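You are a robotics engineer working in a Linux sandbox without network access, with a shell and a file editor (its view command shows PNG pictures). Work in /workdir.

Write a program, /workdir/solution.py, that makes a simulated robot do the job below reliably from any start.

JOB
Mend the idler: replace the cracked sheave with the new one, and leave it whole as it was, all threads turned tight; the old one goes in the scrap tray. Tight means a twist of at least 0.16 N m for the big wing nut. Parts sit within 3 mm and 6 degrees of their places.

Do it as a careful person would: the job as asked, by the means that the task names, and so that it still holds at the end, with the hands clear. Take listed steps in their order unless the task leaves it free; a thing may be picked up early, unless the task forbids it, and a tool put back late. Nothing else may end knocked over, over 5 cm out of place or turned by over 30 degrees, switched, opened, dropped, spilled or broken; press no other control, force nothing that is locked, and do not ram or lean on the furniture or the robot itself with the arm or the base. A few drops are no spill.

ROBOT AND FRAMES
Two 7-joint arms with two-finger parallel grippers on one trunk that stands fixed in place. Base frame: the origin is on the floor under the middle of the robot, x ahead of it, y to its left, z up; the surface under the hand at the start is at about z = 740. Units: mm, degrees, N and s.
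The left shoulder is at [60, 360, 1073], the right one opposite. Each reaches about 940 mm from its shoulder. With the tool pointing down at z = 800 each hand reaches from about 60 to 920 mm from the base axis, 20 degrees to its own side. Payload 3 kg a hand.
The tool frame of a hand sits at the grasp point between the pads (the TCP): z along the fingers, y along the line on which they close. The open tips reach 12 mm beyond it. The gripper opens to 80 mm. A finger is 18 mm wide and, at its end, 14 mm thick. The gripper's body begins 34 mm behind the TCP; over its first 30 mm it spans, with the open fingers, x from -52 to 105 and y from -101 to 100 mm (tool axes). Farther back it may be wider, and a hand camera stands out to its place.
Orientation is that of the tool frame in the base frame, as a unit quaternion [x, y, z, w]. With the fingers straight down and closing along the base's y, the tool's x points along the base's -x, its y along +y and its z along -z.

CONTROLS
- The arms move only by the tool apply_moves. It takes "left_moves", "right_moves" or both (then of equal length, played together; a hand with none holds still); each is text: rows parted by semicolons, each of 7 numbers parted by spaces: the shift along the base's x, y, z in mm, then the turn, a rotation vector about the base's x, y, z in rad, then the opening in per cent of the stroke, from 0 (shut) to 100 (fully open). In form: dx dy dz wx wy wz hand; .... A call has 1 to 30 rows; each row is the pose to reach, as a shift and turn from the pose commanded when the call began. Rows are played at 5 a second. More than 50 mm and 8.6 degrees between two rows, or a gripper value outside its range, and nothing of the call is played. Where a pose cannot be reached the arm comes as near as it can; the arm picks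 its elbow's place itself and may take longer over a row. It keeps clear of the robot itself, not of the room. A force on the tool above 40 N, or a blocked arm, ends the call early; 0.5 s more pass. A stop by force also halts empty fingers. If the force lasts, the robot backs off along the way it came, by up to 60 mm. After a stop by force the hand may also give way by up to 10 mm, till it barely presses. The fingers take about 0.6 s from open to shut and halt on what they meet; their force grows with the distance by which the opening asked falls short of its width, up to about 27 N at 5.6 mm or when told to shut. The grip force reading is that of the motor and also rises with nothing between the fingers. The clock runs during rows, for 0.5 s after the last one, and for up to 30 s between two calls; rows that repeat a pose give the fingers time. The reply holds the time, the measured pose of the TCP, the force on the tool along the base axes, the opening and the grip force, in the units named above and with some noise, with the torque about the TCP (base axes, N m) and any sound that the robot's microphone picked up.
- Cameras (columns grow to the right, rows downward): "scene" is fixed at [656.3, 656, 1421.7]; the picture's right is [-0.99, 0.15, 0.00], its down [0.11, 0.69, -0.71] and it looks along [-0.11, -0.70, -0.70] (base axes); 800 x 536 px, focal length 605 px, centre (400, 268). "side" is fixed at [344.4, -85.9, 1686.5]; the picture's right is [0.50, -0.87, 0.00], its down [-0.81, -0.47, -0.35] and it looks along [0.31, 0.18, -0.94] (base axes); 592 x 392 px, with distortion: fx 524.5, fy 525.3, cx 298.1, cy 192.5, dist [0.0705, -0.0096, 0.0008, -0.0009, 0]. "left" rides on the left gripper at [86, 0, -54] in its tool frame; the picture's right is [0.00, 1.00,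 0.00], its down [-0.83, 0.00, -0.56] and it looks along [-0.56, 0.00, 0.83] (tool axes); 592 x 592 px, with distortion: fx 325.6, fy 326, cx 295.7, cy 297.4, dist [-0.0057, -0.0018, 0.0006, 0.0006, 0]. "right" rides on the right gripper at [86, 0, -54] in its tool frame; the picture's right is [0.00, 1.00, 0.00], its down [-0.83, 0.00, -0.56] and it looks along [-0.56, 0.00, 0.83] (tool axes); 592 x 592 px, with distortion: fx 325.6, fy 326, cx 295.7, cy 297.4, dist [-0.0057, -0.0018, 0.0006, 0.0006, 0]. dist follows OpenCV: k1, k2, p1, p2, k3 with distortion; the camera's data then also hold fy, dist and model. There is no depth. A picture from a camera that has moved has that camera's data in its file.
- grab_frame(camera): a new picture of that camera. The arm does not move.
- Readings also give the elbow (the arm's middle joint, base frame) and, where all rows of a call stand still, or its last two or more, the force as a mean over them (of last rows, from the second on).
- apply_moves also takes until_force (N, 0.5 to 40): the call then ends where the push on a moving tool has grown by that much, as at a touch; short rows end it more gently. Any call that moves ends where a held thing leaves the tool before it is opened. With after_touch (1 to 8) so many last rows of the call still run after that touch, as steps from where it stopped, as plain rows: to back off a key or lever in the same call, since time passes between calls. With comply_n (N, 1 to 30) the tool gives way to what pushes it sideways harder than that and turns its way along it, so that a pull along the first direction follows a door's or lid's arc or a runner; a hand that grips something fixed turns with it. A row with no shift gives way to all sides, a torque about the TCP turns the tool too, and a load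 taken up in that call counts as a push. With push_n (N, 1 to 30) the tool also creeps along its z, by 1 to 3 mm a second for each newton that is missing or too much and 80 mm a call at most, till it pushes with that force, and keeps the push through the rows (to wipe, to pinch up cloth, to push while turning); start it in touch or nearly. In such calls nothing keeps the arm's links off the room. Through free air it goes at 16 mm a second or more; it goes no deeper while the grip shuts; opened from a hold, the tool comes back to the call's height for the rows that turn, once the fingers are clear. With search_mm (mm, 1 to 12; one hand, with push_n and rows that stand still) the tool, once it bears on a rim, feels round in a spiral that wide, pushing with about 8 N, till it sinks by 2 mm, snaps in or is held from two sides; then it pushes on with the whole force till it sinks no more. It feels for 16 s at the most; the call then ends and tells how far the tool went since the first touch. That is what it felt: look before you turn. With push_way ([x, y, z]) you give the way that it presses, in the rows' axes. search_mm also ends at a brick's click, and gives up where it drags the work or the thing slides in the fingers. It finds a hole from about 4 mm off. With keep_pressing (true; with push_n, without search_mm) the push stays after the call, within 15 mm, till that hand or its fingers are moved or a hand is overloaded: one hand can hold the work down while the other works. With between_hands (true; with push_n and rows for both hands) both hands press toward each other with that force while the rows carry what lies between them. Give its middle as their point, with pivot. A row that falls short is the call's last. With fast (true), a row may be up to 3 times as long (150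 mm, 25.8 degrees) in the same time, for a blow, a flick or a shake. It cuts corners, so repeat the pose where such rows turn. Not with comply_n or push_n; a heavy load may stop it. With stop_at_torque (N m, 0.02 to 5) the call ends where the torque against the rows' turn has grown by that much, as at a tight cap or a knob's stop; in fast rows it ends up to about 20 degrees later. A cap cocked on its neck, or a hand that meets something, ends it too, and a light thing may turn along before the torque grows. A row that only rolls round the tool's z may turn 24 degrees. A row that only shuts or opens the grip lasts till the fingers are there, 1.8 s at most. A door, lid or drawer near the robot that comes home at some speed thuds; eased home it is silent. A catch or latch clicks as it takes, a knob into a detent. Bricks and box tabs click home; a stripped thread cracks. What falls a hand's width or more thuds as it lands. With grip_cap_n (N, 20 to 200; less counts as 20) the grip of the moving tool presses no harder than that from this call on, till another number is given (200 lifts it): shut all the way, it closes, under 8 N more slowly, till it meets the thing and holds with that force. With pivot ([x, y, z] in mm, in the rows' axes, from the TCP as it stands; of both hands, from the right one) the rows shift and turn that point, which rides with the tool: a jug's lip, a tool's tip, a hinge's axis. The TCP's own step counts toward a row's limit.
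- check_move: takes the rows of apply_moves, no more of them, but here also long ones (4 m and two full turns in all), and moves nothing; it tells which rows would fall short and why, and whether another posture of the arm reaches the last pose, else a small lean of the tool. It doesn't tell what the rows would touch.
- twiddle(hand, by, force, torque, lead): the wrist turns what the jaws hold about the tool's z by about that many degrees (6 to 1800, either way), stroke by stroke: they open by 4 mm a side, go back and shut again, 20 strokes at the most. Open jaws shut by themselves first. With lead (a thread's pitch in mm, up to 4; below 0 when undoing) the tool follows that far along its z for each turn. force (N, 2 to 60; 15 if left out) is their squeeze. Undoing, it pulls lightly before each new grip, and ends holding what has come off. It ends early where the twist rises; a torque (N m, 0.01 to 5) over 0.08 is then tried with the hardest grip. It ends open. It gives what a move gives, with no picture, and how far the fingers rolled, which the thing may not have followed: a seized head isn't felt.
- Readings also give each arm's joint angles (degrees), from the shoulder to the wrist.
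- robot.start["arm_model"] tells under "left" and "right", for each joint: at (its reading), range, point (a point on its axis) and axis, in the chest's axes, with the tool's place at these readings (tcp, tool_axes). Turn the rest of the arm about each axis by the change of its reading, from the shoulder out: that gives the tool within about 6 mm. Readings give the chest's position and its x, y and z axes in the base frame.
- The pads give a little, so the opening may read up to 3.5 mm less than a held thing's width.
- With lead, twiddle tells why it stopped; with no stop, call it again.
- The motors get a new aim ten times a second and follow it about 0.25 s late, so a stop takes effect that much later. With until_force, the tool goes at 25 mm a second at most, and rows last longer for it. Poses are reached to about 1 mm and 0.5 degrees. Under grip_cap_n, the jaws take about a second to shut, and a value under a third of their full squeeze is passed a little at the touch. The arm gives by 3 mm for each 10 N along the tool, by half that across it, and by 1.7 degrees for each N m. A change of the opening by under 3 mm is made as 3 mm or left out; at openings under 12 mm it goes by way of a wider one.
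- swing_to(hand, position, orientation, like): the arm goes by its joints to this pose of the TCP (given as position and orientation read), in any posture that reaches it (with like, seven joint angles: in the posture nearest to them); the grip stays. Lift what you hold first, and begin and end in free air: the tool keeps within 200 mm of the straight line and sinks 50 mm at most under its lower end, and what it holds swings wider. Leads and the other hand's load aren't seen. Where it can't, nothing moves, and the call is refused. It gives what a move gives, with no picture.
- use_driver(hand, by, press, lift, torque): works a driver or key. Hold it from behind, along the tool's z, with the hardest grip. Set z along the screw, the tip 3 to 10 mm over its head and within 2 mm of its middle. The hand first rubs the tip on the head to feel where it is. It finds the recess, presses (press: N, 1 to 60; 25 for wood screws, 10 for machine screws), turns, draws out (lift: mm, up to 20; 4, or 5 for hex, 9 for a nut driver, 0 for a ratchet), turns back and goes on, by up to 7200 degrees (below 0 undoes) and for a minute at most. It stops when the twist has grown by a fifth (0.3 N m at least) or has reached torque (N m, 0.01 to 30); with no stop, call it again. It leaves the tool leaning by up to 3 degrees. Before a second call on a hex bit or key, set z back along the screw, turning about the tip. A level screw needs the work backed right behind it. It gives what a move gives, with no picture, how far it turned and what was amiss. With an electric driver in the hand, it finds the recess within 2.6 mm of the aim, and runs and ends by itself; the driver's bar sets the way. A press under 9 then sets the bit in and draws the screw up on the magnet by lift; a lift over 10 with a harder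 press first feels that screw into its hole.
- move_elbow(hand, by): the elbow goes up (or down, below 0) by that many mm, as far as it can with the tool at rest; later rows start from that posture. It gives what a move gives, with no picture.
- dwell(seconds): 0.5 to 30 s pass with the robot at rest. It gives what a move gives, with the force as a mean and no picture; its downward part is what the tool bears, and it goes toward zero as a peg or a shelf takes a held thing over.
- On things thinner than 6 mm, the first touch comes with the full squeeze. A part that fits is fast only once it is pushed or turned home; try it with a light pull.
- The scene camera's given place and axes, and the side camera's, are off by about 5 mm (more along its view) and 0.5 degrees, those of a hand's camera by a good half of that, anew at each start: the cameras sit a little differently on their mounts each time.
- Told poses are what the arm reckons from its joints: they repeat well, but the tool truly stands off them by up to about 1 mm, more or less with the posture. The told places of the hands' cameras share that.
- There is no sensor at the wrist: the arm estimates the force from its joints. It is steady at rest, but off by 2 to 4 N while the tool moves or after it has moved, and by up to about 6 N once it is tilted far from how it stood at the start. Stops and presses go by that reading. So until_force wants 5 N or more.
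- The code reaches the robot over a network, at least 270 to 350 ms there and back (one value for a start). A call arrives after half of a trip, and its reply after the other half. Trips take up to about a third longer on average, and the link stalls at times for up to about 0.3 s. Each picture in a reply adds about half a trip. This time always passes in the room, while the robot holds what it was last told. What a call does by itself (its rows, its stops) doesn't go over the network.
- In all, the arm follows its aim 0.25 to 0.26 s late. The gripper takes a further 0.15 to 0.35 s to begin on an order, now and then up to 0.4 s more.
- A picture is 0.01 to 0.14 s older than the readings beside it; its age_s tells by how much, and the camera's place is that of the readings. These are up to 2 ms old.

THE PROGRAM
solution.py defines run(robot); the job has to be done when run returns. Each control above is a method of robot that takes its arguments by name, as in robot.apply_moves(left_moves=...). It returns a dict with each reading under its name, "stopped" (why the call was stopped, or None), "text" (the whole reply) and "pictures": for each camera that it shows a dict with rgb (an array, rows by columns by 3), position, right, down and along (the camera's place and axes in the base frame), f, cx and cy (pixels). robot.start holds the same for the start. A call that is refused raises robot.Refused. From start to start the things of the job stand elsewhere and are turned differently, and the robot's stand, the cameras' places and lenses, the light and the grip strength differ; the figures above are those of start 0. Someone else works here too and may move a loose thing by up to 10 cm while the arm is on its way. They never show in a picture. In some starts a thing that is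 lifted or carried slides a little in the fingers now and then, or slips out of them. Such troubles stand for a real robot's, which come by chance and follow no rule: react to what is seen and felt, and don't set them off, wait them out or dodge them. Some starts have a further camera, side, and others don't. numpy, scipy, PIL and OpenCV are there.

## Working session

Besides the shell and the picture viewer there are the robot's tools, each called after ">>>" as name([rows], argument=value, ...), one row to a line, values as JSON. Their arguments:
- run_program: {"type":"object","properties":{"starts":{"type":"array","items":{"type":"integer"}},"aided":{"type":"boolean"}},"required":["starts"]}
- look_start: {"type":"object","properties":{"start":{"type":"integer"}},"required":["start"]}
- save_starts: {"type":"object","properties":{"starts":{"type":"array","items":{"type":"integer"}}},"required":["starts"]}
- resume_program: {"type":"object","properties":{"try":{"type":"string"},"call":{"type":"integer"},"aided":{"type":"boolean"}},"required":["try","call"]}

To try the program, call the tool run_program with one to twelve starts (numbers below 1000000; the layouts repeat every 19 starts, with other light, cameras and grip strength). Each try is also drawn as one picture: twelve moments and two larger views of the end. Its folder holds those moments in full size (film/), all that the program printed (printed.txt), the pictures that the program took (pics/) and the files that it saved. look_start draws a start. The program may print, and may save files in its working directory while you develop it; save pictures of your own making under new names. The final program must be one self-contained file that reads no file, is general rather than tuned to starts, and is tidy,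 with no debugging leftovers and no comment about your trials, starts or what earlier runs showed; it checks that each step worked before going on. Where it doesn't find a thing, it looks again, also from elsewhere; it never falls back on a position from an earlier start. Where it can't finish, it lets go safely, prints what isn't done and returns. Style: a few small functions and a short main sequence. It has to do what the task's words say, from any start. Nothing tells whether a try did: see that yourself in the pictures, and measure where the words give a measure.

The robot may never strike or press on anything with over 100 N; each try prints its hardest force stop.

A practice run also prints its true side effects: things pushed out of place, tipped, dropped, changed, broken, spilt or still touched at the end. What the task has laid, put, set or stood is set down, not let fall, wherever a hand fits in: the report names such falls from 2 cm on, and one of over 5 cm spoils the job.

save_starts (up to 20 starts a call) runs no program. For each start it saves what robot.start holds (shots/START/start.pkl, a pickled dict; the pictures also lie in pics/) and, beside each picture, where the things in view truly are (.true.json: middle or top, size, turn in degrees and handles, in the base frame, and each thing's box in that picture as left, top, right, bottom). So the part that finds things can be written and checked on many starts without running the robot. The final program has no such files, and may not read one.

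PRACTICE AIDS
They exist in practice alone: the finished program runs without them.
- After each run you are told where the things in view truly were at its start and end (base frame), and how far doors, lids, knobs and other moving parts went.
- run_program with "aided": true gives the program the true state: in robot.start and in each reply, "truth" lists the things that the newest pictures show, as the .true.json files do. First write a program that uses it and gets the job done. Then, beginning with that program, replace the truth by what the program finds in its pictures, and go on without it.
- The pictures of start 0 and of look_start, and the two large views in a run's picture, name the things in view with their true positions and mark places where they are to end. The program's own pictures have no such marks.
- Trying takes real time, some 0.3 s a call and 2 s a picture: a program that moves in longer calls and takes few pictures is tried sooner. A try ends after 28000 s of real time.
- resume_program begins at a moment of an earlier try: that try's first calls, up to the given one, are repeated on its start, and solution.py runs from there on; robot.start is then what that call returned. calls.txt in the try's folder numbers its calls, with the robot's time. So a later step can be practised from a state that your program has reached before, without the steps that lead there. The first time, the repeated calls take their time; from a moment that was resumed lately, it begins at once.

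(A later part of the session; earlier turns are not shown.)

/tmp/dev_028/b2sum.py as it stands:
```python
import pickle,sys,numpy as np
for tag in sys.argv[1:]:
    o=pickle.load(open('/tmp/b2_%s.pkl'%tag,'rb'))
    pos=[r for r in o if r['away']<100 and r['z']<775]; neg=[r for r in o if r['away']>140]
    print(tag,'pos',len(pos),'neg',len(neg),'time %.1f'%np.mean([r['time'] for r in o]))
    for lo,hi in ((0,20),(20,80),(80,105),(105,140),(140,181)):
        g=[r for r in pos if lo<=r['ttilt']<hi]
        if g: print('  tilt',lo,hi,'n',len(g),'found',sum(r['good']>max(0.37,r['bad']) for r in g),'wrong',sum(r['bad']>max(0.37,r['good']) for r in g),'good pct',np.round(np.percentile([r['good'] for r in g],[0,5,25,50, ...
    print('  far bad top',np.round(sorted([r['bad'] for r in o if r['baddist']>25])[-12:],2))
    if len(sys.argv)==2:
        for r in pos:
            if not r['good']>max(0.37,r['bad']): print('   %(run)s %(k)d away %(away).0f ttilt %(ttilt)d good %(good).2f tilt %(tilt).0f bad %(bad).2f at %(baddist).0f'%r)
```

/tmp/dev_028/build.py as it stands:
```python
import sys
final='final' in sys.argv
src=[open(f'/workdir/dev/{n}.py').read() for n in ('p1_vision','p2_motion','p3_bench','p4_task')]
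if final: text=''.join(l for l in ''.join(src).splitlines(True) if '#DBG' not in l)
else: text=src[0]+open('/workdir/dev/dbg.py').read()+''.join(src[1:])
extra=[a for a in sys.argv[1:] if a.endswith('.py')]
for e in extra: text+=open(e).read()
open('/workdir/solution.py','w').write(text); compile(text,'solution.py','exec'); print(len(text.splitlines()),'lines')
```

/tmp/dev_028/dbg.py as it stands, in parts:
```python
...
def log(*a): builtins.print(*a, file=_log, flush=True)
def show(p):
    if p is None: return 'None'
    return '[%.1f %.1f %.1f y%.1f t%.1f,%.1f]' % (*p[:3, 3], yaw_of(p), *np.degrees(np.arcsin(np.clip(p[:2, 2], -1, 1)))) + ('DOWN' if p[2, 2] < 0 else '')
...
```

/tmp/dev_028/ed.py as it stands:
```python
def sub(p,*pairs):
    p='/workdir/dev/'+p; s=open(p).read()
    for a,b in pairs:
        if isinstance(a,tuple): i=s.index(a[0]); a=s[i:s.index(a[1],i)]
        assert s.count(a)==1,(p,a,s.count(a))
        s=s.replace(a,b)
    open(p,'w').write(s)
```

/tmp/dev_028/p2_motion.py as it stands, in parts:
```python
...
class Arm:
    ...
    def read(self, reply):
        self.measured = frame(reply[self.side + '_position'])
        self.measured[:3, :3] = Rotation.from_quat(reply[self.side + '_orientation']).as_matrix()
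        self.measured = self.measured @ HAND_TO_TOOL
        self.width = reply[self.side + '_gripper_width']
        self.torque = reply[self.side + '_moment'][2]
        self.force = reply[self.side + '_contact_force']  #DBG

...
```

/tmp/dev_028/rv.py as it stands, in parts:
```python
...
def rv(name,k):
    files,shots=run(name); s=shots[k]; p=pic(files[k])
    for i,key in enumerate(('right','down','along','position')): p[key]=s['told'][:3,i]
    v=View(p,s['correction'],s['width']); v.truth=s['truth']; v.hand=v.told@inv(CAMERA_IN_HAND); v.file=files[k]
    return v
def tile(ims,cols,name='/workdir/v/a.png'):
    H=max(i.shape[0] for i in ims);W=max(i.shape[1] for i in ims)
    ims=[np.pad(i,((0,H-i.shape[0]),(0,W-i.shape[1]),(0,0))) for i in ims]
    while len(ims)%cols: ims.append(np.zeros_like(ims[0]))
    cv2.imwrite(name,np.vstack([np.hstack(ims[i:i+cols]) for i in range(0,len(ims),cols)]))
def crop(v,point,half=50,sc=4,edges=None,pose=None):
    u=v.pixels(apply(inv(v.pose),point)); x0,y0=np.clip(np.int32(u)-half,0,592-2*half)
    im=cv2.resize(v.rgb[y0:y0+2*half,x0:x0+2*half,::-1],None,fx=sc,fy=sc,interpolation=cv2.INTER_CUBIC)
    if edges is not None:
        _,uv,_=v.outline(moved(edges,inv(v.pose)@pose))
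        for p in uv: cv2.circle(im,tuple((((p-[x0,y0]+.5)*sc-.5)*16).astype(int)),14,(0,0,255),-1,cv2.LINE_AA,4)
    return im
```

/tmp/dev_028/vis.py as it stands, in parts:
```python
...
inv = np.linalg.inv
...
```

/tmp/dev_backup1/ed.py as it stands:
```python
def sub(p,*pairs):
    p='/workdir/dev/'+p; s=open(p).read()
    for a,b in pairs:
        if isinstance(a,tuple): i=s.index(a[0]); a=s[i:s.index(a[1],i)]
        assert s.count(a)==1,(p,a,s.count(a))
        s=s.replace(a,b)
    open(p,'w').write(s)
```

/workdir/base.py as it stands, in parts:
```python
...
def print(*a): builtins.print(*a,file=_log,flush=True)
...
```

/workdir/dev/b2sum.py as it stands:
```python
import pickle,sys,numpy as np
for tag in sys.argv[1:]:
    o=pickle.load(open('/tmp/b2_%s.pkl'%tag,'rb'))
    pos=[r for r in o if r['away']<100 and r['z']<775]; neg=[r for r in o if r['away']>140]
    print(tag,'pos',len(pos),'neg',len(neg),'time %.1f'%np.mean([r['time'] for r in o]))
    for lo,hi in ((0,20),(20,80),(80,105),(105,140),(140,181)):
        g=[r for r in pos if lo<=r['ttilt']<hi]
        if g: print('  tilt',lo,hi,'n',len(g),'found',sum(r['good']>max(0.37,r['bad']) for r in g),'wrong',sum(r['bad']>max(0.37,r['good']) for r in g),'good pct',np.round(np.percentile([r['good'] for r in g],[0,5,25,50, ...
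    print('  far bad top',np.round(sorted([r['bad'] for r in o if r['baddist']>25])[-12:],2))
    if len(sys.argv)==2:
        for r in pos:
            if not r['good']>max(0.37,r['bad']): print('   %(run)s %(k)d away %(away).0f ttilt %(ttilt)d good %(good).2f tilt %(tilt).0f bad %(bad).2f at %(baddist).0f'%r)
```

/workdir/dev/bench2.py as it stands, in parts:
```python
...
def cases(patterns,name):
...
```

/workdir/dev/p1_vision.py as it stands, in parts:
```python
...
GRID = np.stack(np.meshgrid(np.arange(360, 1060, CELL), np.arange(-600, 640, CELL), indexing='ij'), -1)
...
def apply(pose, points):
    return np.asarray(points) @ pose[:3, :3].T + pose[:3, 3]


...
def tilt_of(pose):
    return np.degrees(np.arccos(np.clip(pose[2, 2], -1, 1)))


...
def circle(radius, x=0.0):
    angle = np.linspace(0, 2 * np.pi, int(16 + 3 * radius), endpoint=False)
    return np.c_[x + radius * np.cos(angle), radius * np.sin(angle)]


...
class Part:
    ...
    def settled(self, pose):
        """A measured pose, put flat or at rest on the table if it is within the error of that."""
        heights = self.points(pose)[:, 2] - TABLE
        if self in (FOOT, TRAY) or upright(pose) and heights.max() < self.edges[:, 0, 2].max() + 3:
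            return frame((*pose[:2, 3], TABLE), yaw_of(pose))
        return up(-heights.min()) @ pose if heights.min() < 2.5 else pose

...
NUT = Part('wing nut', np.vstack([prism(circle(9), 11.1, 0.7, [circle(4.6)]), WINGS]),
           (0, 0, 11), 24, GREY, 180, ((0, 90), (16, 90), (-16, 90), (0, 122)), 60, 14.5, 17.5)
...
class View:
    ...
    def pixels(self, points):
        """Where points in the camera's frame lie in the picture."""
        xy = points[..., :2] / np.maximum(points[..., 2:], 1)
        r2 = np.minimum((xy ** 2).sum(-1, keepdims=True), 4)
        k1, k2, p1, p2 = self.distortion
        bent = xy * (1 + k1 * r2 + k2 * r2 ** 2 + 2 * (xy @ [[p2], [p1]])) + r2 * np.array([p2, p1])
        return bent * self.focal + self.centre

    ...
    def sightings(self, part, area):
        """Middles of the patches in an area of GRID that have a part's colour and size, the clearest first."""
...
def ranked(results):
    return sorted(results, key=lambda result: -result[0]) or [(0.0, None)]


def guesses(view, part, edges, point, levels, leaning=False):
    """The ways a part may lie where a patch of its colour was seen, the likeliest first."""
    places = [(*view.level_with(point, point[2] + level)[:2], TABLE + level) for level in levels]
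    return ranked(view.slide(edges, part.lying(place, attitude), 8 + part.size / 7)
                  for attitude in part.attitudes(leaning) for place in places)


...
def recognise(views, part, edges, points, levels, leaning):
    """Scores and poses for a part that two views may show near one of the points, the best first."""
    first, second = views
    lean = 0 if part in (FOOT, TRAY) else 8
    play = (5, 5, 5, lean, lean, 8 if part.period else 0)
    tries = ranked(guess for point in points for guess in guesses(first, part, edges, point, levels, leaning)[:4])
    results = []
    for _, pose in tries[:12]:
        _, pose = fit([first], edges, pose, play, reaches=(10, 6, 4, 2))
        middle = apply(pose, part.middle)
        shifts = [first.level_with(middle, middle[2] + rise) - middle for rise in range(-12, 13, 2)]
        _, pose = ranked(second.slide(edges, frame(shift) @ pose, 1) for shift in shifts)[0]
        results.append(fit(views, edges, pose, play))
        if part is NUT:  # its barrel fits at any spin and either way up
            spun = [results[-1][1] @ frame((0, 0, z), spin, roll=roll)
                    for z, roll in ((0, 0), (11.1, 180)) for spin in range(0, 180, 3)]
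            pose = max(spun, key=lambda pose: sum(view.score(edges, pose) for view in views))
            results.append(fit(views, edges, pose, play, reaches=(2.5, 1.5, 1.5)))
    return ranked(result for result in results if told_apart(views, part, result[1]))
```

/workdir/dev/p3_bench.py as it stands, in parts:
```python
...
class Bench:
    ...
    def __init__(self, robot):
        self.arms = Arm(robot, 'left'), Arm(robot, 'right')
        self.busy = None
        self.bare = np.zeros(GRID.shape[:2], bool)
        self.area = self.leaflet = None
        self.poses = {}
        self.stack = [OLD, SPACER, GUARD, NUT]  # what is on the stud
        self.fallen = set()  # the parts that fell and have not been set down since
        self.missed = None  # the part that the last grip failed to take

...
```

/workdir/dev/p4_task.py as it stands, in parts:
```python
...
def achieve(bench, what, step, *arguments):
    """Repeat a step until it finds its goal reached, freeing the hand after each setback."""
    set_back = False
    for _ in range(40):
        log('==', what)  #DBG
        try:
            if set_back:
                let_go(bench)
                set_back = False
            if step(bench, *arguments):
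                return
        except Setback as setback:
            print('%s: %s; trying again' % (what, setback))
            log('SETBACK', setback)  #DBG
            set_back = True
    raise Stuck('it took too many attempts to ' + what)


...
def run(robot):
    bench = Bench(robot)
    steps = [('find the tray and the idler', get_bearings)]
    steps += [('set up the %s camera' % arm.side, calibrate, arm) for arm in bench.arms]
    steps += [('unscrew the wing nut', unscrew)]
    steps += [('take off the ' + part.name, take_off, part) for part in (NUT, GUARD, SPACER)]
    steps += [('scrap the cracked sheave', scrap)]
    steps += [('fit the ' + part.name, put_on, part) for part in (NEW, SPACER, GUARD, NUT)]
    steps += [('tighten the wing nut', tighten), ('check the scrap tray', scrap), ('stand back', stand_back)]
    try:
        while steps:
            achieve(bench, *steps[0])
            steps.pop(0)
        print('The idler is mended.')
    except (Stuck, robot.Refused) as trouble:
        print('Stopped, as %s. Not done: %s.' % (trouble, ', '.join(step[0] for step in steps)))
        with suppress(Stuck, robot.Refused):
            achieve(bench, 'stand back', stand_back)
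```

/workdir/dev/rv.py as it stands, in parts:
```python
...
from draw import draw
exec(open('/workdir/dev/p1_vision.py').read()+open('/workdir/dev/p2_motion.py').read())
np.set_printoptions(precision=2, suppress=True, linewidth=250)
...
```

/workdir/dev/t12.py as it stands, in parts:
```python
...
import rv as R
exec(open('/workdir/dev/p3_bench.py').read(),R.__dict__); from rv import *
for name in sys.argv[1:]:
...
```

```bash
cd /workdir && export PYTHONPATH=$PYTHONPATH:/workdir/dev && python3 - <<'E'
from ed import sub
sub('p1_vision.py',("if heights.min() < 2.5 else","if heights.min() < 3.2 else"))
E
timeout 570 bash -c 'while ! grep -q real /tmp/v3.out; do sleep 5; done'; cat /tmp/v3.out; python3 dev/b2sum.py v3
```

```text
497

real	13m40.814s
user	26m16.710s
sys	0m1.341s
v3 pos 425 neg 54 time 3.1
  tilt 0 20 n 93 found 92 wrong 0 good pct [0.   0.51 0.53 0.55 0.6 ] est tilt [ 0.  0.  1.  3. 10.]
  tilt 80 105 n 246 found 241 wrong 2 good pct [0.   0.43 0.47 0.5  0.62] est tilt [ 76.  84.  95. 100. 108.]
  tilt 105 140 n 85 found 83 wrong 1 good pct [0.35 0.4  0.46 0.47 0.57] est tilt [113. 114. 119. 123. 124.]
  tilt 140 181 n 1 found 1 wrong 0 good pct [0.55 0.55 0.55 0.55 0.55] est tilt [176. 176. 176. 176. 176.]
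  far bad top [0.34 0.34 0.34 0.34 0.35 0.35 0.35 0.36 0.37 0.41 0.42 0.53]
   018_start1 20 away 36 ttilt 122 good 0.40 tilt 120 bad 0.42 at 156
   021_start2 116 away 95 ttilt 90 good 0.00 tilt -1 bad 0.41 at 83
   021_start2 141 away 86 ttilt 90 good 0.00 tilt -1 bad 0.53 at 81
   021_start2 288 away 89 ttilt 90 good 0.33 tilt 89 bad 0.00 at -1
   021_start4 120 away 81 ttilt 90 good 0.00 tilt -1 bad 0.00 at -1
   026_start12 32 away 76 ttilt 0 good 0.00 tilt -1 bad 0.34 at 135
   026_start4 52 away 63 ttilt 90 good 0.36 tilt 88 bad 0.27 at 50
   026_start4 93 away 6 ttilt 122 good 0.35 tilt 114 bad 0.00 at -1
```

```bash
cd /workdir && export PYTHONPATH=$PYTHONPATH:/workdir/dev && cat > /tmp/a.py <<'E'
from bench2 import *
o={(r['run'],r['k']):r for r in pickle.load(open('/tmp/b2_v3.pkl','rb'))}
cs={(c[0],c[1]):c for c in cases(['018*','021*','026*'],'wing nut')}
ims=[]
for key in (('018_start1',20),('026_start12',32),('021_start4',120),('026_start4',93)):
    r=o[key]; vs=[rv(key[0],j) for j in (key[1]-1,key[1])]
    if r['res']:
        s,p,w=r['res'][0]; print(key,'%.2f'%s,show(p),tilt_of(p),np.array(w).ravel()); ims.append(crop(vs[0],apply(p,NUT.middle),45,4,NUT.edges,p))
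    else: ims.append(np.zeros((360,360,3),np.uint8))
    ims+=[crop(v,r['true'],45,4) for v in vs]
    hint=np.r_[cs[key][3],751]; near=norm(GRID-hint[:2],axis=2)<130
    for pt in [hint]+vs[0].sightings(NUT,near)[:6]:
        print('   d %.0f'%norm((pt-r['true'])[:2]),[(round(float(s),2),int(tilt_of(g))) for s,g in guesses(vs[0],NUT,NUT.edges,pt,(0,16))[:6]])
tile(ims,6)
E
python3 /tmp/a.py
```

```text
('018_start1', 20) 0.42 [696.83 75.77 755.79 y105.5 t48.6,-12.4] 51.31548413578292 [0.32 0.35 0.24 0.02]
   d 36 [(0.1, 89), (0.09, 89), (0.09, 90), (0.08, 89), (0.08, 90), (0.07, 89)]
   d 144 [(0.19, 122), (0.18, 122), (0.17, 122), (0.17, 122), (0.17, 122), (0.16, 122)]
   d 1 [(0.34, 122), (0.3, 122), (0.24, 90), (0.23, 89), (0.22, 90), (0.22, 122)]
   d 146 [(0.2, 122), (0.19, 122), (0.16, 122), (0.15, 122), (0.13, 90), (0.12, 122)]
   d 111 [(0.24, 122), (0.22, 122), (0.18, 122), (0.17, 122), (0.15, 122), (0.15, 122)]
('026_start12', 32) 0.34 [693.14 327.30 750.93 y-36.7 t-49.5,40.3] 86.58094667715609 [0.48 0.35 0.23 0.16]
   d 76 [(0.0, 122), (0.0, 122), (0.0, 122), (0.0, 90), (0.0, 89), (0.0, 122)]
   d 1 [(0.29, 0), (0.25, 0), (0.25, 0), (0.25, 89), (0.25, 89), (0.25, 0)]
   d 85 [(0.29, 122), (0.28, 122), (0.25, 122), (0.24, 122), (0.21, 122), (0.21, 122)]
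   d 60 [(0.27, 122), (0.26, 122), (0.26, 122), (0.25, 122), (0.22, 122), (0.22, 122)]
   d 127 [(0.32, 89), (0.32, 89), (0.31, 90), (0.31, 90), (0.28, 90), (0.28, 90)]
   d 133 [(0.39, 89), (0.38, 89), (0.36, 90), (0.36, 90), (0.35, 90), (0.35, 90)]
   d 179 [(0.39, 90), (0.38, 90), (0.36, 90), (0.35, 90), (0.35, 90), (0.34, 90)]
   d 81 [(0.01, 89), (0.01, 90), (0.01, 89), (0.01, 90), (0.01, 89), (0.01, 90)]
   d 3 [(0.21, 122), (0.21, 90), (0.2, 122), (0.2, 122), (0.2, 122), (0.2, 122)]
   d 97 [(0.3, 90), (0.3, 90), (0.29, 90), (0.29, 90), (0.28, 122), (0.28, 89)]
   d 64 [(0.26, 122), (0.26, 122), (0.24, 122), (0.24, 122), (0.21, 122), (0.2, 122)]
   d 156 [(0.2, 90), (0.2, 90), (0.19, 90), (0.19, 90), (0.18, 90), (0.17, 90)]
   d 167 [(0.19, 89), (0.19, 89), (0.18, 89), (0.18, 90), (0.18, 90), (0.18, 90)]
   d 154 [(0.24, 90), (0.23, 90), (0.23, 90), (0.22, 90), (0.22, 90), (0.22, 90)]
('026_start4', 93) 0.35 [574.75 28.15 750.63 y128.8 t-42.9,-37.4]DOWN 114.18767147842412 [0.43 0.29 0.66 0.43]
   d 6 [(0.34, 122), (0.31, 122), (0.27, 122), (0.26, 90), (0.25, 122), (0.25, 122)]
   d 2 [(0.35, 122), (0.3, 122), (0.29, 90), (0.25, 90), (0.24, 122), (0.24, 122)]
   d 103 [(0.3, 122), (0.29, 122), (0.29, 122), (0.28, 122), (0.28, 90), (0.28, 90)]
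   d 115 [(0.3, 122), (0.28, 122), (0.24, 122), (0.24, 122), (0.22, 89), (0.19, 122)]
   d 120 [(0.24, 89), (0.23, 89), (0.23, 90), (0.23, 90), (0.22, 89), (0.22, 90)]
   d 124 [(0.28, 122), (0.27, 122), (0.24, 122), (0.23, 122), (0.21, 122), (0.2, 122)]
   d 121 [(0.26, 122), (0.25, 122), (0.25, 122), (0.24, 122), (0.23, 90), (0.23, 90)]
```

View /workdir/v/a.png

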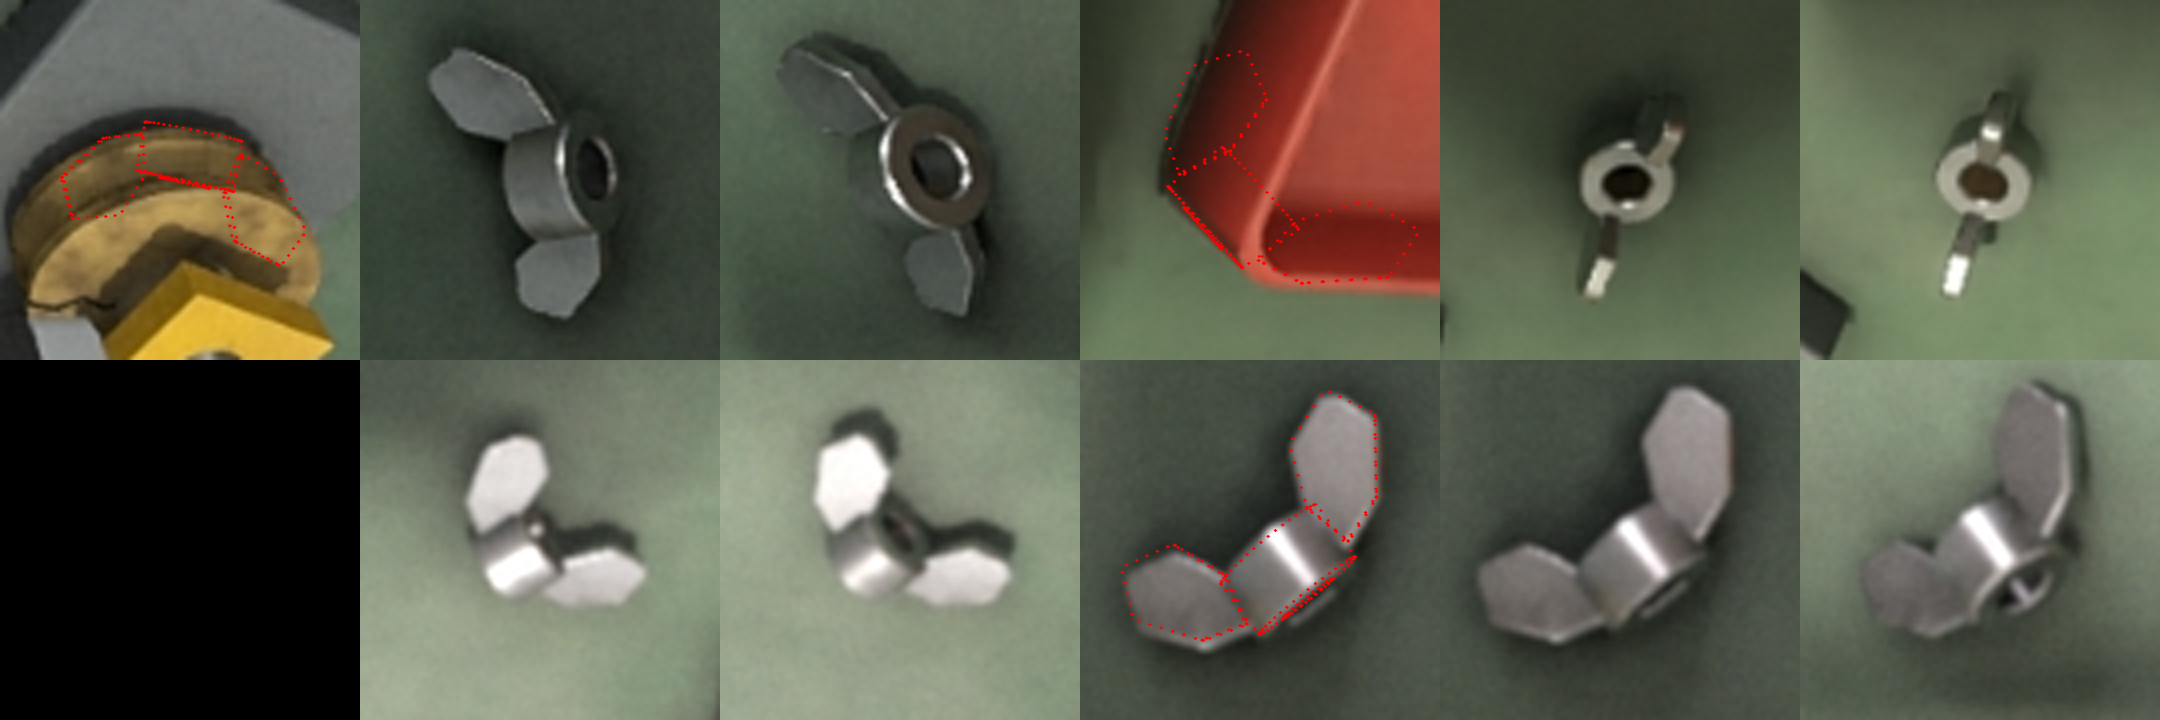

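```bash
cd /workdir && export PYTHONPATH=$PYTHONPATH:/workdir/dev && python3 - <<'E'
from ed import sub
sub('p1_vision.py',
("    tries = ranked(guess for point in points for guess in guesses(first, part, edges, point, levels, leaning)[:4])\n",
 "    tries = [pose for point in points for _, pose in guesses(first, part, edges, point, levels, leaning)[:4]]\n"),
("    for _, pose in tries[:12]:\n","    for pose in tries:\n"))
E
cat > /tmp/a.py <<'E'
from bench2 import *
o=pickle.load(open('/tmp/b2_v3.pkl','rb'))
cs={(c[0],c[1]):c for c in cases(['018*','021*','026*','028*'],'wing nut')}
sel=[cs[r['run'],r['k']] for r in o if (r['away']<100 and r['z']<775 and not r['good']>max(0.39,r['bad'])) or r['away']>100]
print(len(sel))
with Pool(2) as p: out=p.map(one,sel,1)
pickle.dump(out,open('/tmp/b2_v4.pkl','wb'))
E
python3 /tmp/a.py; python3 dev/b2sum.py v4
sed 's/^PLAN = .*/PLAN = [(NUT, 9)]/' dev/x5.py > dev/x9.py && python3 dev/build.py dev/x9.py
```

```text
82
v4 pos 10 neg 54 time 5.6
  tilt 0 20 n 1 found 1 wrong 0 good pct [0.45 0.45 0.45 0.45 0.45] est tilt [2. 2. 2. 2. 2.]
  tilt 80 105 n 6 found 2 wrong 2 good pct [0.   0.   0.08 0.35 0.39] est tilt [87. 87. 90. 93. 93.]
  tilt 105 140 n 3 found 1 wrong 1 good pct [0.36 0.37 0.38 0.39 0.4 ] est tilt [116. 116. 118. 119. 120.]
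  far bad top [0.28 0.28 0.28 0.3  0.3  0.32 0.32 0.32 0.34 0.41 0.42 0.53]
   018_start1 20 away 36 ttilt 122 good 0.40 tilt 120 bad 0.42 at 156
   021_start2 116 away 95 ttilt 90 good 0.00 tilt -1 bad 0.41 at 83
   021_start2 141 away 86 ttilt 90 good 0.00 tilt -1 bad 0.53 at 81
   021_start2 288 away 89 ttilt 90 good 0.33 tilt 89 bad 0.00 at -1
   026_start4 52 away 63 ttilt 90 good 0.36 tilt 88 bad 0.27 at 50
   026_start4 93 away 6 ttilt 122 good 0.36 tilt 114 bad 0.26 at 2
1216 lines
```

>>> run_program(starts=[20,3,11,14], aided=true)

```text
start 20: the program ran to its end; ended at 897 s after 480 calls; force stops 0; side effects: none; picture: runs/029_start20/film.png
truly, at the start (base frame, mm): idler foot middle [735.0, 60.0, 778.0], turned -25.0 degrees; sheave middle [741.0, -119.0, 759.0], turned -25.0 degrees; idler spacer middle [715.0, 69.0, 787.0], turned -25.0 degrees; yellow cable guard middle [738.0, 58.0, 796.0], turned -25.0 degrees; big wing nut middle [715.0, 69.0, 811.0], turned -25.0 degrees; cracked sheave middle [715.0, 69.0, 773.0], turned -25.0 degrees; scrap tray top [700.0, 305.0, 744.0], turned -90.0 degrees; sheave board middle [777.0, -108.0, 748.0], turned -93.0 degrees; scrap tray middle [700.0, 305.0, 755.0], turned -90.0 degrees
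truly, at the end (base frame, mm): idler foot middle [735.0, 59.0, 778.0], turned -25.0 degrees; brass thrust ring middle [716.0, 69.0, 761.0], turned -25.0 degrees; sheave middle [741.0, -119.0, 759.0], turned -25.0 degrees; idler spacer middle [716.0, 69.0, 787.0], turned -25.0 degrees; yellow cable guard middle [738.0, 58.0, 796.0], turned -25.0 degrees; big wing nut middle [596.0, -229.0, 751.0], turned 18.0 degrees; cracked sheave middle [716.0, 69.0, 773.0], turned -25.0 degrees; scrap tray top [700.0, 305.0, 744.0], turned -90.0 degrees; sheave board middle [777.0, -108.0, 748.0], turned -93.0 degrees; scrap tray middle [700.0, 305.0, 755.0], turned -90.0 degrees

start 3: the program ran to its end; ended at 758 s after 363 calls; force stops 0; side effects: none; picture: runs/029_start3/film.png
truly, at the start (base frame, mm): idler foot middle [718.0, -26.0, 778.0], turned -79.0 degrees; sheave middle [662.0, -172.0, 757.0], turned 131.0 degrees; idler spacer middle [714.0, -5.0, 787.0], turned -79.0 degrees; yellow cable guard middle [718.0, -29.0, 796.0], turned -79.0 degrees; big wing nut middle [714.0, -5.0, 811.0], turned -79.0 degrees; cracked sheave middle [714.0, -5.0, 773.0], turned -79.0 degrees; scrap tray top [700.0, 205.0, 744.0], turned -90.0 degrees; scrap tray middle [700.0, 205.0, 755.0], turned -90.0 degrees; sheave board middle [700.0, -215.0, 748.0], turned -62.0 degrees
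truly, at the end (base frame, mm): idler foot middle [718.0, -26.0, 778.0], turned -79.0 degrees; sheave middle [662.0, -172.0, 757.0], turned 131.0 degrees; yellow cable guard middle [719.0, -29.0, 796.0], turned -79.0 degrees; big wing nut middle [611.0, 390.0, 751.0], turned 132.0 degrees; cracked sheave middle [714.0, -4.0, 773.0], turned -79.0 degrees; scrap tray top [700.0, 205.0, 744.0], turned -90.0 degrees; duster middle [774.0, 579.0, 760.0], its own corners [[704.0, 493.0, 741.0], [802.0, 536.0, 741.0], [869.0, 698.0, 758.0], [751.0, 512.0, 798.0]], 27% lying open; scrap tray middle [700.0, 205.0, 755.0], turned -90.0 degrees; sheave board middle [700.0, -215.0, 748.0], turned -62.0 degrees
cycle: the wing nut is not where it was; trying again

start 11: the program ran to its end; ended at 782 s after 394 calls; force stops 0; side effects: none; picture: runs/029_start11/film.png
truly, at the start (base frame, mm): idler foot middle [591.0, -40.0, 778.0], turned -128.0 degrees; sheave middle [663.0, -181.0, 749.0], turned 63.0 degrees; yellow cable guard middle [589.0, -43.0, 796.0], turned -128.0 degrees; big wing nut middle [605.0, -23.0, 811.0], turned -128.0 degrees; cracked sheave middle [605.0, -23.0, 773.0], turned -128.0 degrees; scrap tray top [700.0, 205.0, 744.0], turned -90.0 degrees; scrap tray middle [700.0, 205.0, 755.0], turned -90.0 degrees; sheave board middle [705.0, -260.0, 748.0], turned -88.0 degrees; duster middle [774.0, 579.0, 760.0], its own corners [[704.0, 493.0, 741.0], [802.0, 536.0, 741.0], [869.0, 698.0, 758.0], [751.0, 512.0, 798.0]], 27% lying open
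truly, at the end (base frame, mm): idler foot middle [591.0, -40.0, 778.0], turned -128.0 degrees; sheave middle [663.0, -181.0, 749.0], turned 63.0 degrees; yellow cable guard middle [589.0, -43.0, 796.0], turned -128.0 degrees; big wing nut middle [584.0, -383.0, 751.0], turned -63.0 degrees; cracked sheave middle [605.0, -23.0, 773.0], turned -128.0 degrees; scrap tray top [700.0, 205.0, 744.0], turned -90.0 degrees; sheave board middle [705.0, -260.0, 748.0], turned -88.0 degrees; idler leaflet middle [909.0, -100.0, 885.0], turned -92.0 degrees; scrap tray middle [700.0, 205.0, 755.0], turned -90.0 degrees; duster middle [774.0, 579.0, 760.0], its own corners [[704.0, 493.0, 741.0], [802.0, 536.0, 741.0], [869.0, 698.0, 758.0], [751.0, 512.0, 798.0]], 27% lying open
cycle: the wing nut is not where it was; trying again
cycle: the wing nut had to be drawn clear first; trying again
cycle: the wing nut slipped; trying again
cycle: the wing nut slipped; trying again
cycle: the wing nut slipped; trying again

start 14: the program crashed; ended at 578 s after 222 calls; force stops 0; side effects: idler nut on the floor; picture: runs/029_start14/film.png
truly, at the start (base frame, mm): idler foot middle [710.0, 15.0, 778.0], turned -103.0 degrees; sheave middle [689.0, -229.0, 749.0], turned -65.0 degrees; idler spacer middle [715.0, 37.0, 787.0], turned -103.0 degrees; yellow cable guard middle [710.0, 12.0, 796.0], turned -103.0 degrees; big wing nut middle [715.0, 37.0, 811.0], turned -103.0 degrees; cracked sheave middle [715.0, 37.0, 773.0], turned -103.0 degrees; scrap tray top [650.0, 255.0, 744.0], turned -90.0 degrees; scrap tray middle [650.0, 255.0, 755.0], turned -90.0 degrees; sheave board middle [660.0, -153.0, 748.0], turned -70.0 degrees; idler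 leaflet middle [865.0, 64.0, 885.0], turned -89.0 degrees
truly, at the end (base frame, mm): idler foot middle [710.0, 15.0, 778.0], turned -103.0 degrees; sheave middle [689.0, -229.0, 749.0], turned -65.0 degrees; idler spacer middle [716.0, 36.0, 787.0], turned -103.0 degrees; yellow cable guard middle [710.0, 12.0, 796.0], turned -103.0 degrees; big wing nut middle [189.0, -74.0, 11.0], turned -109.0 degrees; cracked sheave middle [715.0, 37.0, 773.0], turned -103.0 degrees; sheave board middle [660.0, -153.0, 748.0], turned -70.0 degrees; idler leaflet middle [867.0, 65.0, 885.0], turned -90.0 degrees; scrap tray middle [650.0, 255.0, 755.0], turned -90.0 degrees; duster middle [724.0, 629.0, 760.0], its own corners [[654.0, 543.0, 741.0], [752.0, 586.0, 741.0], [819.0, 748.0, 758.0], [701.0, 562.0, 798.0]], 27% lying open
truly, parts that move: brown box front wall turns from 90 (shut) to 0 (open) degrees: -0 at the start, -0 to -0 on the way, -0 at the end; brown box right front ear turns from 90 (shut) to 0 (open) degrees: -0 at the start, -0 to -0 on the way, -0 at the end
cycle: the wing nut slipped; trying again
Traceback (most recent call last):
  File "solution.py", line 1210, in run
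    for k in range(n): achieve(bench, 'cycle', cycle, part)
                       ~~~~~~~^^^^^^^^^^^^^^^^^^^^^^^^^^^^^
  File "solution.py", line 1147, in achieve
    if step(bench, *arguments):
       ~~~~^^^^^^^^^^^^^^^^^^^
  File "solution.py", line 1196, in cycle
    locate(bench, part, *([bench.stud] if part in bench.stack else [])); arm = bench.busy
    ~~~~~~^^^^^^^^^^^^^^^^^^^^^^^^^^^^^^^^^^^^^^^^^^^^^^^^^^^^^^^^^^^^^
  File "solution.py", line 780, in locate
    find(bench, part, *goal)
    ~~~~^^^^^^^^^^^^^^^^^^^^
  File "solution.py", line 704, in find
    raise Stuck('the %s cannot be found' % part.name)
<run_path>.Stuck: the wing nut cannot be found
```

```bash
cd /workdir && for s in 20 3 11 14; do echo "start $s: $(grep '^STATE\|^TUMBLE\|^SETBACK' runs/029_start$s/log.txt | awk '/^STATE/{printf "%s(%s) ",$NF,$5} /^TUMBLE/{printf "| "} /^SETBACK/{printf "[%s] ",$NF}')"; done; n=$(grep -n 'SETBACK' runs/029_start14/log.txt | head -1 | cut -d: -f1); sed -n "$((n-16)),$((n+12))p" runs/029_start14/log.txt | cut -c1-260
```

```text
start 20: 0(0) | 90(85) 90(98) 0(0) | 122(123) 90(98) 0(0) | 90(90) 90(93) 0(0) | 90(89) 90(96) 0(0) | 0(0) | 90(99) 0(0) | 122(122) 122(113) 90(98) 0(0) | 122(122) 90(95) 0(0) | 0(0) 
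start 3: 0(0) | 90(88) 90(94) 0(0) | 0(0) | 90(86) 90(88) 0(0) | 90(86) 90(94) 0(0) | 0(0) [was] 0(0) | 0(0) | 0(0) | 0(0) | 90(91) 0(0) 
start 11: 0(0) | 90(87) 90(94) 0(0) | 0(0) [was] 0(0) | 90(93) [first] 90(91) 0(0) | 90(88) 0(0) | 0(0) | 0(0) [slipped] 0(0) | 122(122) [slipped] 122(118) [slipped] 0(0) | 122(122) 90(97) 0(0) | 0(0) 
start 14: 0(0) | 0(0) | 0(0) | 90(89) 90(89) [slipped] 
  go l t321 [543.0 106.0 890.0 y0.0 t0.0,0.0] -> [542.8 105.5 890.4 y0.2 t-0.2,-0.3] w 61.1 E [ 227  329 1352] F [0.3, -1.5, -0.7] Mz -0.06  
  pic 31 l [543.1 105.5 889.9 y0.2 t-0.2,-0.1]
  go l t323 [543.0 186.0 890.0 y0.0 t0.0,0.0] -> [543.3 186.6 890.3 y0.1 t0.1,0.2] w 61.1 E [ 205  348 1365] F [0.5, -1.9, -1.1] Mz 0.14  
  pic 32 l [543.4 186.1 890.1 y0.1 t0.2,0.1]
find wing nut 0.57 [521.2 155.2 749.6 y72.8 t-15.0,-75.0] err [ 0.39 -0.38  0.74] tyaw 165.0 ttilt 90 
STATE wing nut tilt 89 err [ 0.39 -0.38  0.08] tyaw 165.0 ttilt 90
grip wing nut [517.6 141.8 754.2 y75.2 t-5.0,-19.3] intrusion -3.2
  go l t333 [513.7 126.9 796.5 y75.2 t-5.0,-19.3] -> [513.2 126.5 797.3 y75.3 t-4.8,-19.5] w 61.1 E [ 181  165 1306] F [-0.6, -2.9, -0.9] Mz 0.04  
  pic 33 l [513.4 126.2 796.7 y75.3 t-4.7,-19.4]
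pick wing nut 0.54 [521.6 155.2 748.8 y75.0 t-14.7,-75.3] err [ 0.85 -0.44 -0.21] tyaw 165.0 ttilt 90
  go l t334 [515.9 133.4 776.8 y75.2 t-5.0,-19.3] -> [516.0 134.2 777.1 y74.8 t-5.4,-19.4] w 61.1 E [ 185  151 1290] F [0.7, -1.3, -0.9] Mz 0.19  
  go l t337 [518.0 141.3 754.2 y75.2 t-5.0,-19.3] -> [517.9 142.4 754.9 y75.0 t-5.3,-19.5] w 61.1 E [ 190  137 1273] F [1.3, -1.4, 2.4] Mz 0.1 {'until_force': 8} 
  go l t339 [518.0 141.3 754.2 y75.2 t-5.0,-19.3] -> [518.0 142.2 754.9 y74.8 t-5.3,-19.5] w 43.1 E [ 190  137 1273] F [-0.1, -1.0, 3.2] Mz 0.07  
  go l t341 [518.0 141.3 862.0 y75.2 t-5.0,-19.3] -> [517.4 142.4 862.1 y74.8 t-5.3,-19.5] w 43.1 E [ 148  188 1336] F [1.2, -2.3, -1.8] Mz 0.02  
set down wing nut [559.0 45.7 757.9 y30.0 t37.8,20.7] intrusion -5.0
  go l t344 [559.0 45.7 782.9 y30.0 t37.8,20.7] -> [551.2 63.0 862.9 y37.2 t28.4,17.3] w 0.0 E [ 260  227 1294] F [1.2, -0.3, -0.2] Mz -0.02  stopped in row 9 (left hand): the held thing left the tool; the commanded pose is now the measured one
SETBACK the wing nut slipped
== cycle
  go l t345 [551.2 63.0 862.0 y37.2 t28.4,17.3] -> [551.4 62.9 862.0 y37.2 t28.4,17.3] w 0.0 E [ 261  227 1294] F [1.5, -0.8, -0.5] Mz 0.1   heard: thud, thud
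  go l t347 [551.2 63.0 862.0 y37.2 t28.4,17.3] -> [551.4 62.9 862.0 y37.2 t28.4,17.3] w 40.0 E [ 261  227 1294] F [1.3, -0.8, -0.5] Mz 0.11  
  go l t349 [576.2 23.0 890.0 y0.0 t0.0,0.0] -> [576.7 23.1 890.1 y-0.0 t-0.0,0.0] w 40.0 E [ 210  208 1320] F [-1.4, -0.9, -1.2] Mz 0.03  
  pic 34 l [576.5 22.6 889.3 y0.1 t0.1,0.1]
  go l t351 [576.2 103.0 890.0 y-0.0 t0.0,0.0] -> [575.9 103.1 890.6 y-0.0 t-0.0,0.1] w 40.0 E [ 204  242 1340] F [1.7, -2.2, -1.4] Mz -0.22  
  pic 35 l [576.0 103.0 890.6 y0.1 t0.1,0.1]
find wing nut 0.00 None  
find wing nut 0.00 None  leaning
  go l t367 [560.0 230.0 1040.0 y-0.0 t0.0,0.0] -> [559.6 230.6 1039.6 y-0.2 t-0.3,-0.2] w 80.0 E [ 123  354 1393] F [0.4, -3.2, -0.6] Mz 0.08  
  pic 36 l [559.7 230.3 1039.2 y-0.2 t-0.2,-0.1]
  go l t370 [480.0 430.0 1040.0 y-0.0 t0.0,0.0] -> [480.1 429.9 1040.4 y0.1 t0.1,0.1] w 80.0 E [  25  450 1384] F [0.6, -1.6, -1.3] Mz -0.09  
```

```bash
cd /workdir && grep -n "force on\|overload\|40 N\|stopped" runs/027_start36/log.txt | grep -v "until_force\|stop_at_torque\|left the tool" | cut -c1-300 | head; n=$(grep -n '^drag' runs/027_start36/log.txt | cut -d: -f1); for k in $n; do sed -n "$((k-2)),$((k+7))p" runs/027_start36/log.txt | cut -c1-330; echo; done
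```

```text
247:  go r t385 [621.3 -3.7 812.8 y-20.0 t0.7,-0.0] -> [620.4 -4.0 795.9 y-19.9 t0.3,-0.2] w 21.1 E [ 294 -219 1252] F [-0.9, 0.1, -0.1] Mz 0.15 {'push_n': 8, 'search_mm': 2.5} stopped in row 2 (right hand): it sank and bears again, or is held from two sides; the commanded pose is now the measured o
333:  go r t499 [580.4 -206.7 770.0 y6.1 t0.2,0.2] -> [584.7 -182.8 769.9 y6.1 t0.1,-0.1] w 0.0 E [ 288 -295 1295] F [0.4, -0.3, 2.3] Mz -0.02 {'push_n': 5} stopped in row 9 (right hand): the force on the tool passed its limit at 40 N (the readings are from after the stop); the commanded pose is now
334:  go r t500 [584.7 -182.8 862.0 y6.1 t0.1,-0.1] -> [584.7 -182.7 861.9 y6.1 t0.1,-0.1] w 0.0 E [ 237 -310 1343] F [-0.7, -2.2, -0.5] Mz -0.07   stops so far: 1, the hardest at 40 N
337:  go r t502 [584.7 -182.8 862.0 y6.1 t0.1,-0.1] -> [584.8 -182.7 862.0 y6.1 t0.1,-0.1] w 40.0 E [ 238 -310 1342] F [-0.7, -1.7, -0.1] Mz -0.06   stops so far: 1, the hardest at 40 N
338:  go r t503 [605.1 -247.0 890.0 y-0.0 t0.0,-0.0] -> [605.0 -247.0 889.7 y-0.1 t-0.0,-0.2] w 40.0 E [ 227 -330 1352] F [0.2, 0.5, 0.0] Mz -0.12   stops so far: 1, the hardest at 40 N
340:  go r t505 [605.1 -167.0 890.0 y-0.0 t-0.0,-0.0] -> [606.0 -166.2 888.7 y-0.1 t0.1,0.1] w 40.0 E [ 237 -306 1341] F [-0.5, -1.3, 0.7] Mz 0.01   stops so far: 1, the hardest at 40 N
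344:  go r t511 [577.2 -171.8 797.0 y-25.2 t-18.0,8.4] -> [577.1 -171.6 796.8 y-25.4 t-17.8,8.5] w 62.2 E [ 247 -244 1313] F [1.3, 1.0, -0.1] Mz 0.02   stops so far: 1, the hardest at 40 N
347:  go r t513 [582.5 -174.4 777.3 y-25.2 t-18.0,8.4] -> [583.4 -173.9 777.2 y-25.4 t-17.8,8.5] w 62.2 E [ 260 -236 1298] F [0.3, 0.4, -0.1] Mz -0.05   stops so far: 1, the hardest at 40 N
349:  go r t517 [589.9 -177.9 754.7 y-25.2 t-18.0,8.4] -> [590.7 -177.8 754.7 y-25.4 t-17.8,8.5] w 43.3 E [ 274 -227 1280] F [-0.6, 1.2, 0.8] Mz 0.03   stops so far: 1, the hardest at 40 N
350:  go r t519 [589.9 -177.9 862.0 y-25.2 t-18.0,8.4] -> [590.4 -178.2 861.8 y-25.2 t-17.9,8.5] w 43.3 E [ 219 -276 1344] F [1.1, 0.4, 0.4] Mz -0.07   stops so far: 1, the hardest at 40 N
find wing nut 0.46 [580.6 -143.4 748.8 y126.4 t65.1,-24.2]  
grip wing nut [595.2 -150.0 754.7 y-24.3 t-18.2,8.1] intrusion 14.7
drag wing nut [590.5 -147.9 770.7 y6.4 t-0.0,0.0] intrusion -5.4 shift [-10.42 -59.09   0.  ]
  go r t492 [595.7 -51.5 890.0 y0.0 t-0.2,-0.1] -> [596.2 -51.3 889.6 y-0.1 t-0.2,0.0] w 0.0 E [ 248 -266 1323] F [-0.6, 0.0, -0.7] Mz 0.17  
  go r t494 [590.5 -147.9 785.7 y6.4 t0.0,0.0] -> [590.8 -147.9 786.0 y6.2 t0.2,0.2] w 0.0 E [ 284 -284 1298] F [-0.5, 1.0, -0.6] Mz 0.0  
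  go r t496 [590.5 -147.9 759.9 y6.4 t0.0,0.0] -> [590.8 -147.6 770.0 y6.1 t0.2,0.2] w 0.0 E [ 292 -279 1288] F [-1.1, -0.2, -0.7] Mz 0.1 {'until_force': 5} stopped in row 7 (right hand): the force on the tool changed by as much as was asked; the commanded pose now lies on the row's line, as far along as the tool got
  go r t499 [580.4 -206.7 770.0 y6.1 t0.2,0.2] -> [584.7 -182.8 769.9 y6.1 t0.1,-0.1] w 0.0 E [ 288 -295 1295] F [0.4, -0.3, 2.3] Mz -0.02 {'push_n': 5} stopped in row 9 (right hand): the force on the tool passed its limit at 40 N (the readings are from after the stop); the commanded pose is now the measured one stops so far: 1,
  go r t500 [584.7 -182.8 862.0 y6.1 t0.1,-0.1] -> [584.7 -182.7 861.9 y6.1 t0.1,-0.1] w 0.0 E [ 237 -310 1343] F [-0.7, -2.2, -0.5] Mz -0.07   stops so far: 1, the hardest at 40 N
SETBACK the wing nut had to be drawn clear first
== fit the wing nut
```

```bash
cd /workdir && export PYTHONPATH=$PYTHONPATH:/workdir/dev && grep -n '  pic' runs/027_start36/log.txt | awk -F: '$1>318 && $1<345' | cut -c1-80; cat > /tmp/a.py <<'E'
from rv import *
import re
L=open('/workdir/runs/027_start36/log.txt').read().split('\n')
ks=[int(re.match(r'  pic (\d+)',l)[1]) for l in L[318:342] if l.startswith('  pic')]
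ims=[]
for k in ks[-4:]:
    v=rv('027_start36',k); im=v.rgb[...,::-1].copy()
    for p,c in (((590.5,-147.9,758),(0,0,255)),((584.7,-182.8,758),(255,0,0)),((580.4,-206.7,758),(0,255,255))):
        cv2.circle(im,tuple(np.int32(v.pixels(apply(inv(v.pose),p)))),3,c,-1)
    ims.append(im[:450])
tile(ims,2)
E
python3 /tmp/a.py
```

```text
324:  pic 64 r [595.3 -132.1 890.5 y0.2 t0.1,-0.1]
326:  pic 65 r [595.7 -51.5 890.0 y0.0 t-0.2,-0.1]
339:  pic 66 r [604.5 -247.1 890.4 y0.0 t-0.1,-0.2]
341:  pic 67 r [605.5 -166.8 889.3 y0.1 t0.0,0.0]
```

View /workdir/v/a.png

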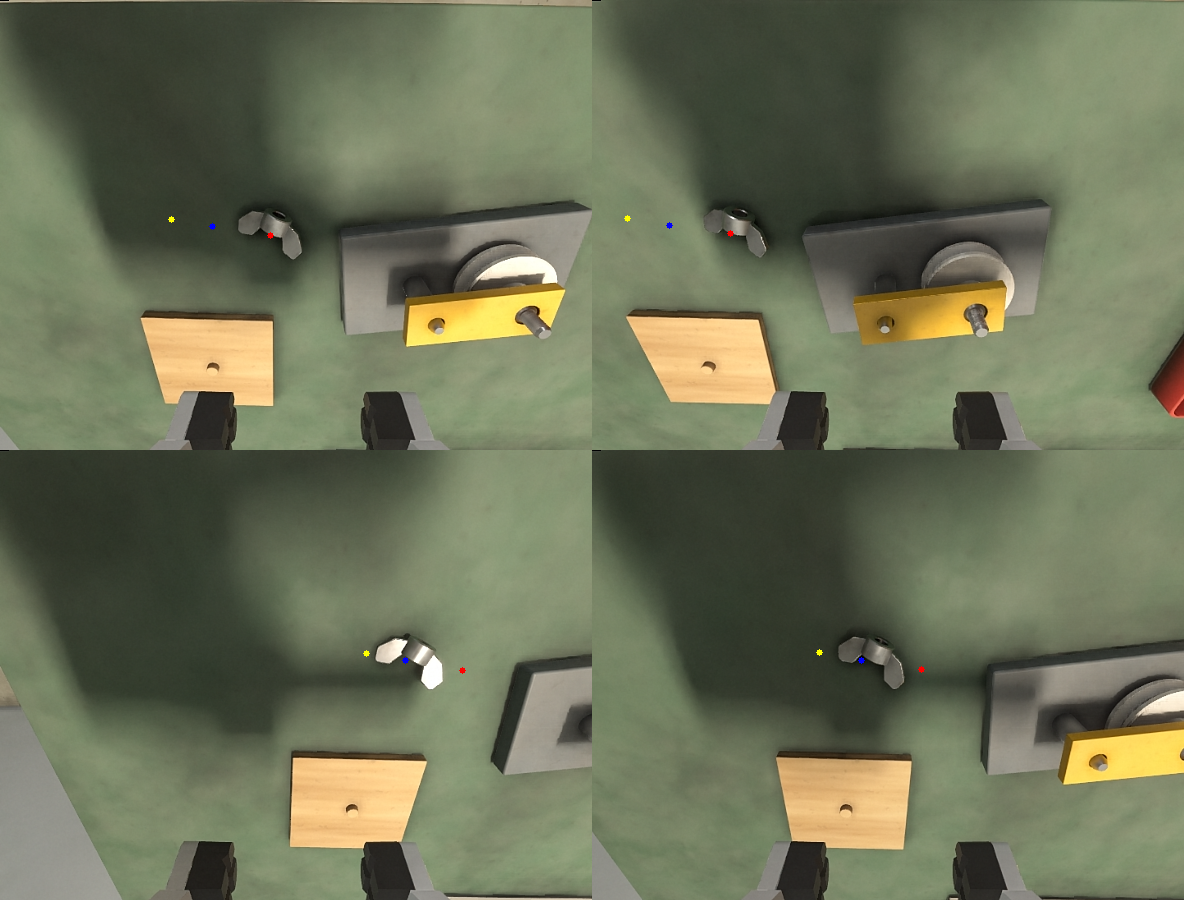

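```bash
cd /workdir && export PYTHONPATH=$PYTHONPATH:/workdir/dev && python3 - <<'E'
from ed import sub
sub('p3_bench.py',("        self.arms = Arm(robot, 'left'), Arm(robot, 'right')\n","        self.robot, self.arms = robot, (Arm(robot, 'left'), Arm(robot, 'right'))\n"))
sub('p4_task.py',
("        except Setback as setback:\n","        except (Setback, bench.robot.Refused) as setback:\n"),
("    except (Stuck, robot.Refused) as trouble:\n","    except Stuck as trouble:\n"),
("        with suppress(Stuck, robot.Refused):\n","        with suppress(Stuck):\n"))
E
python3 dev/build.py
```

```text
1180 lines
```

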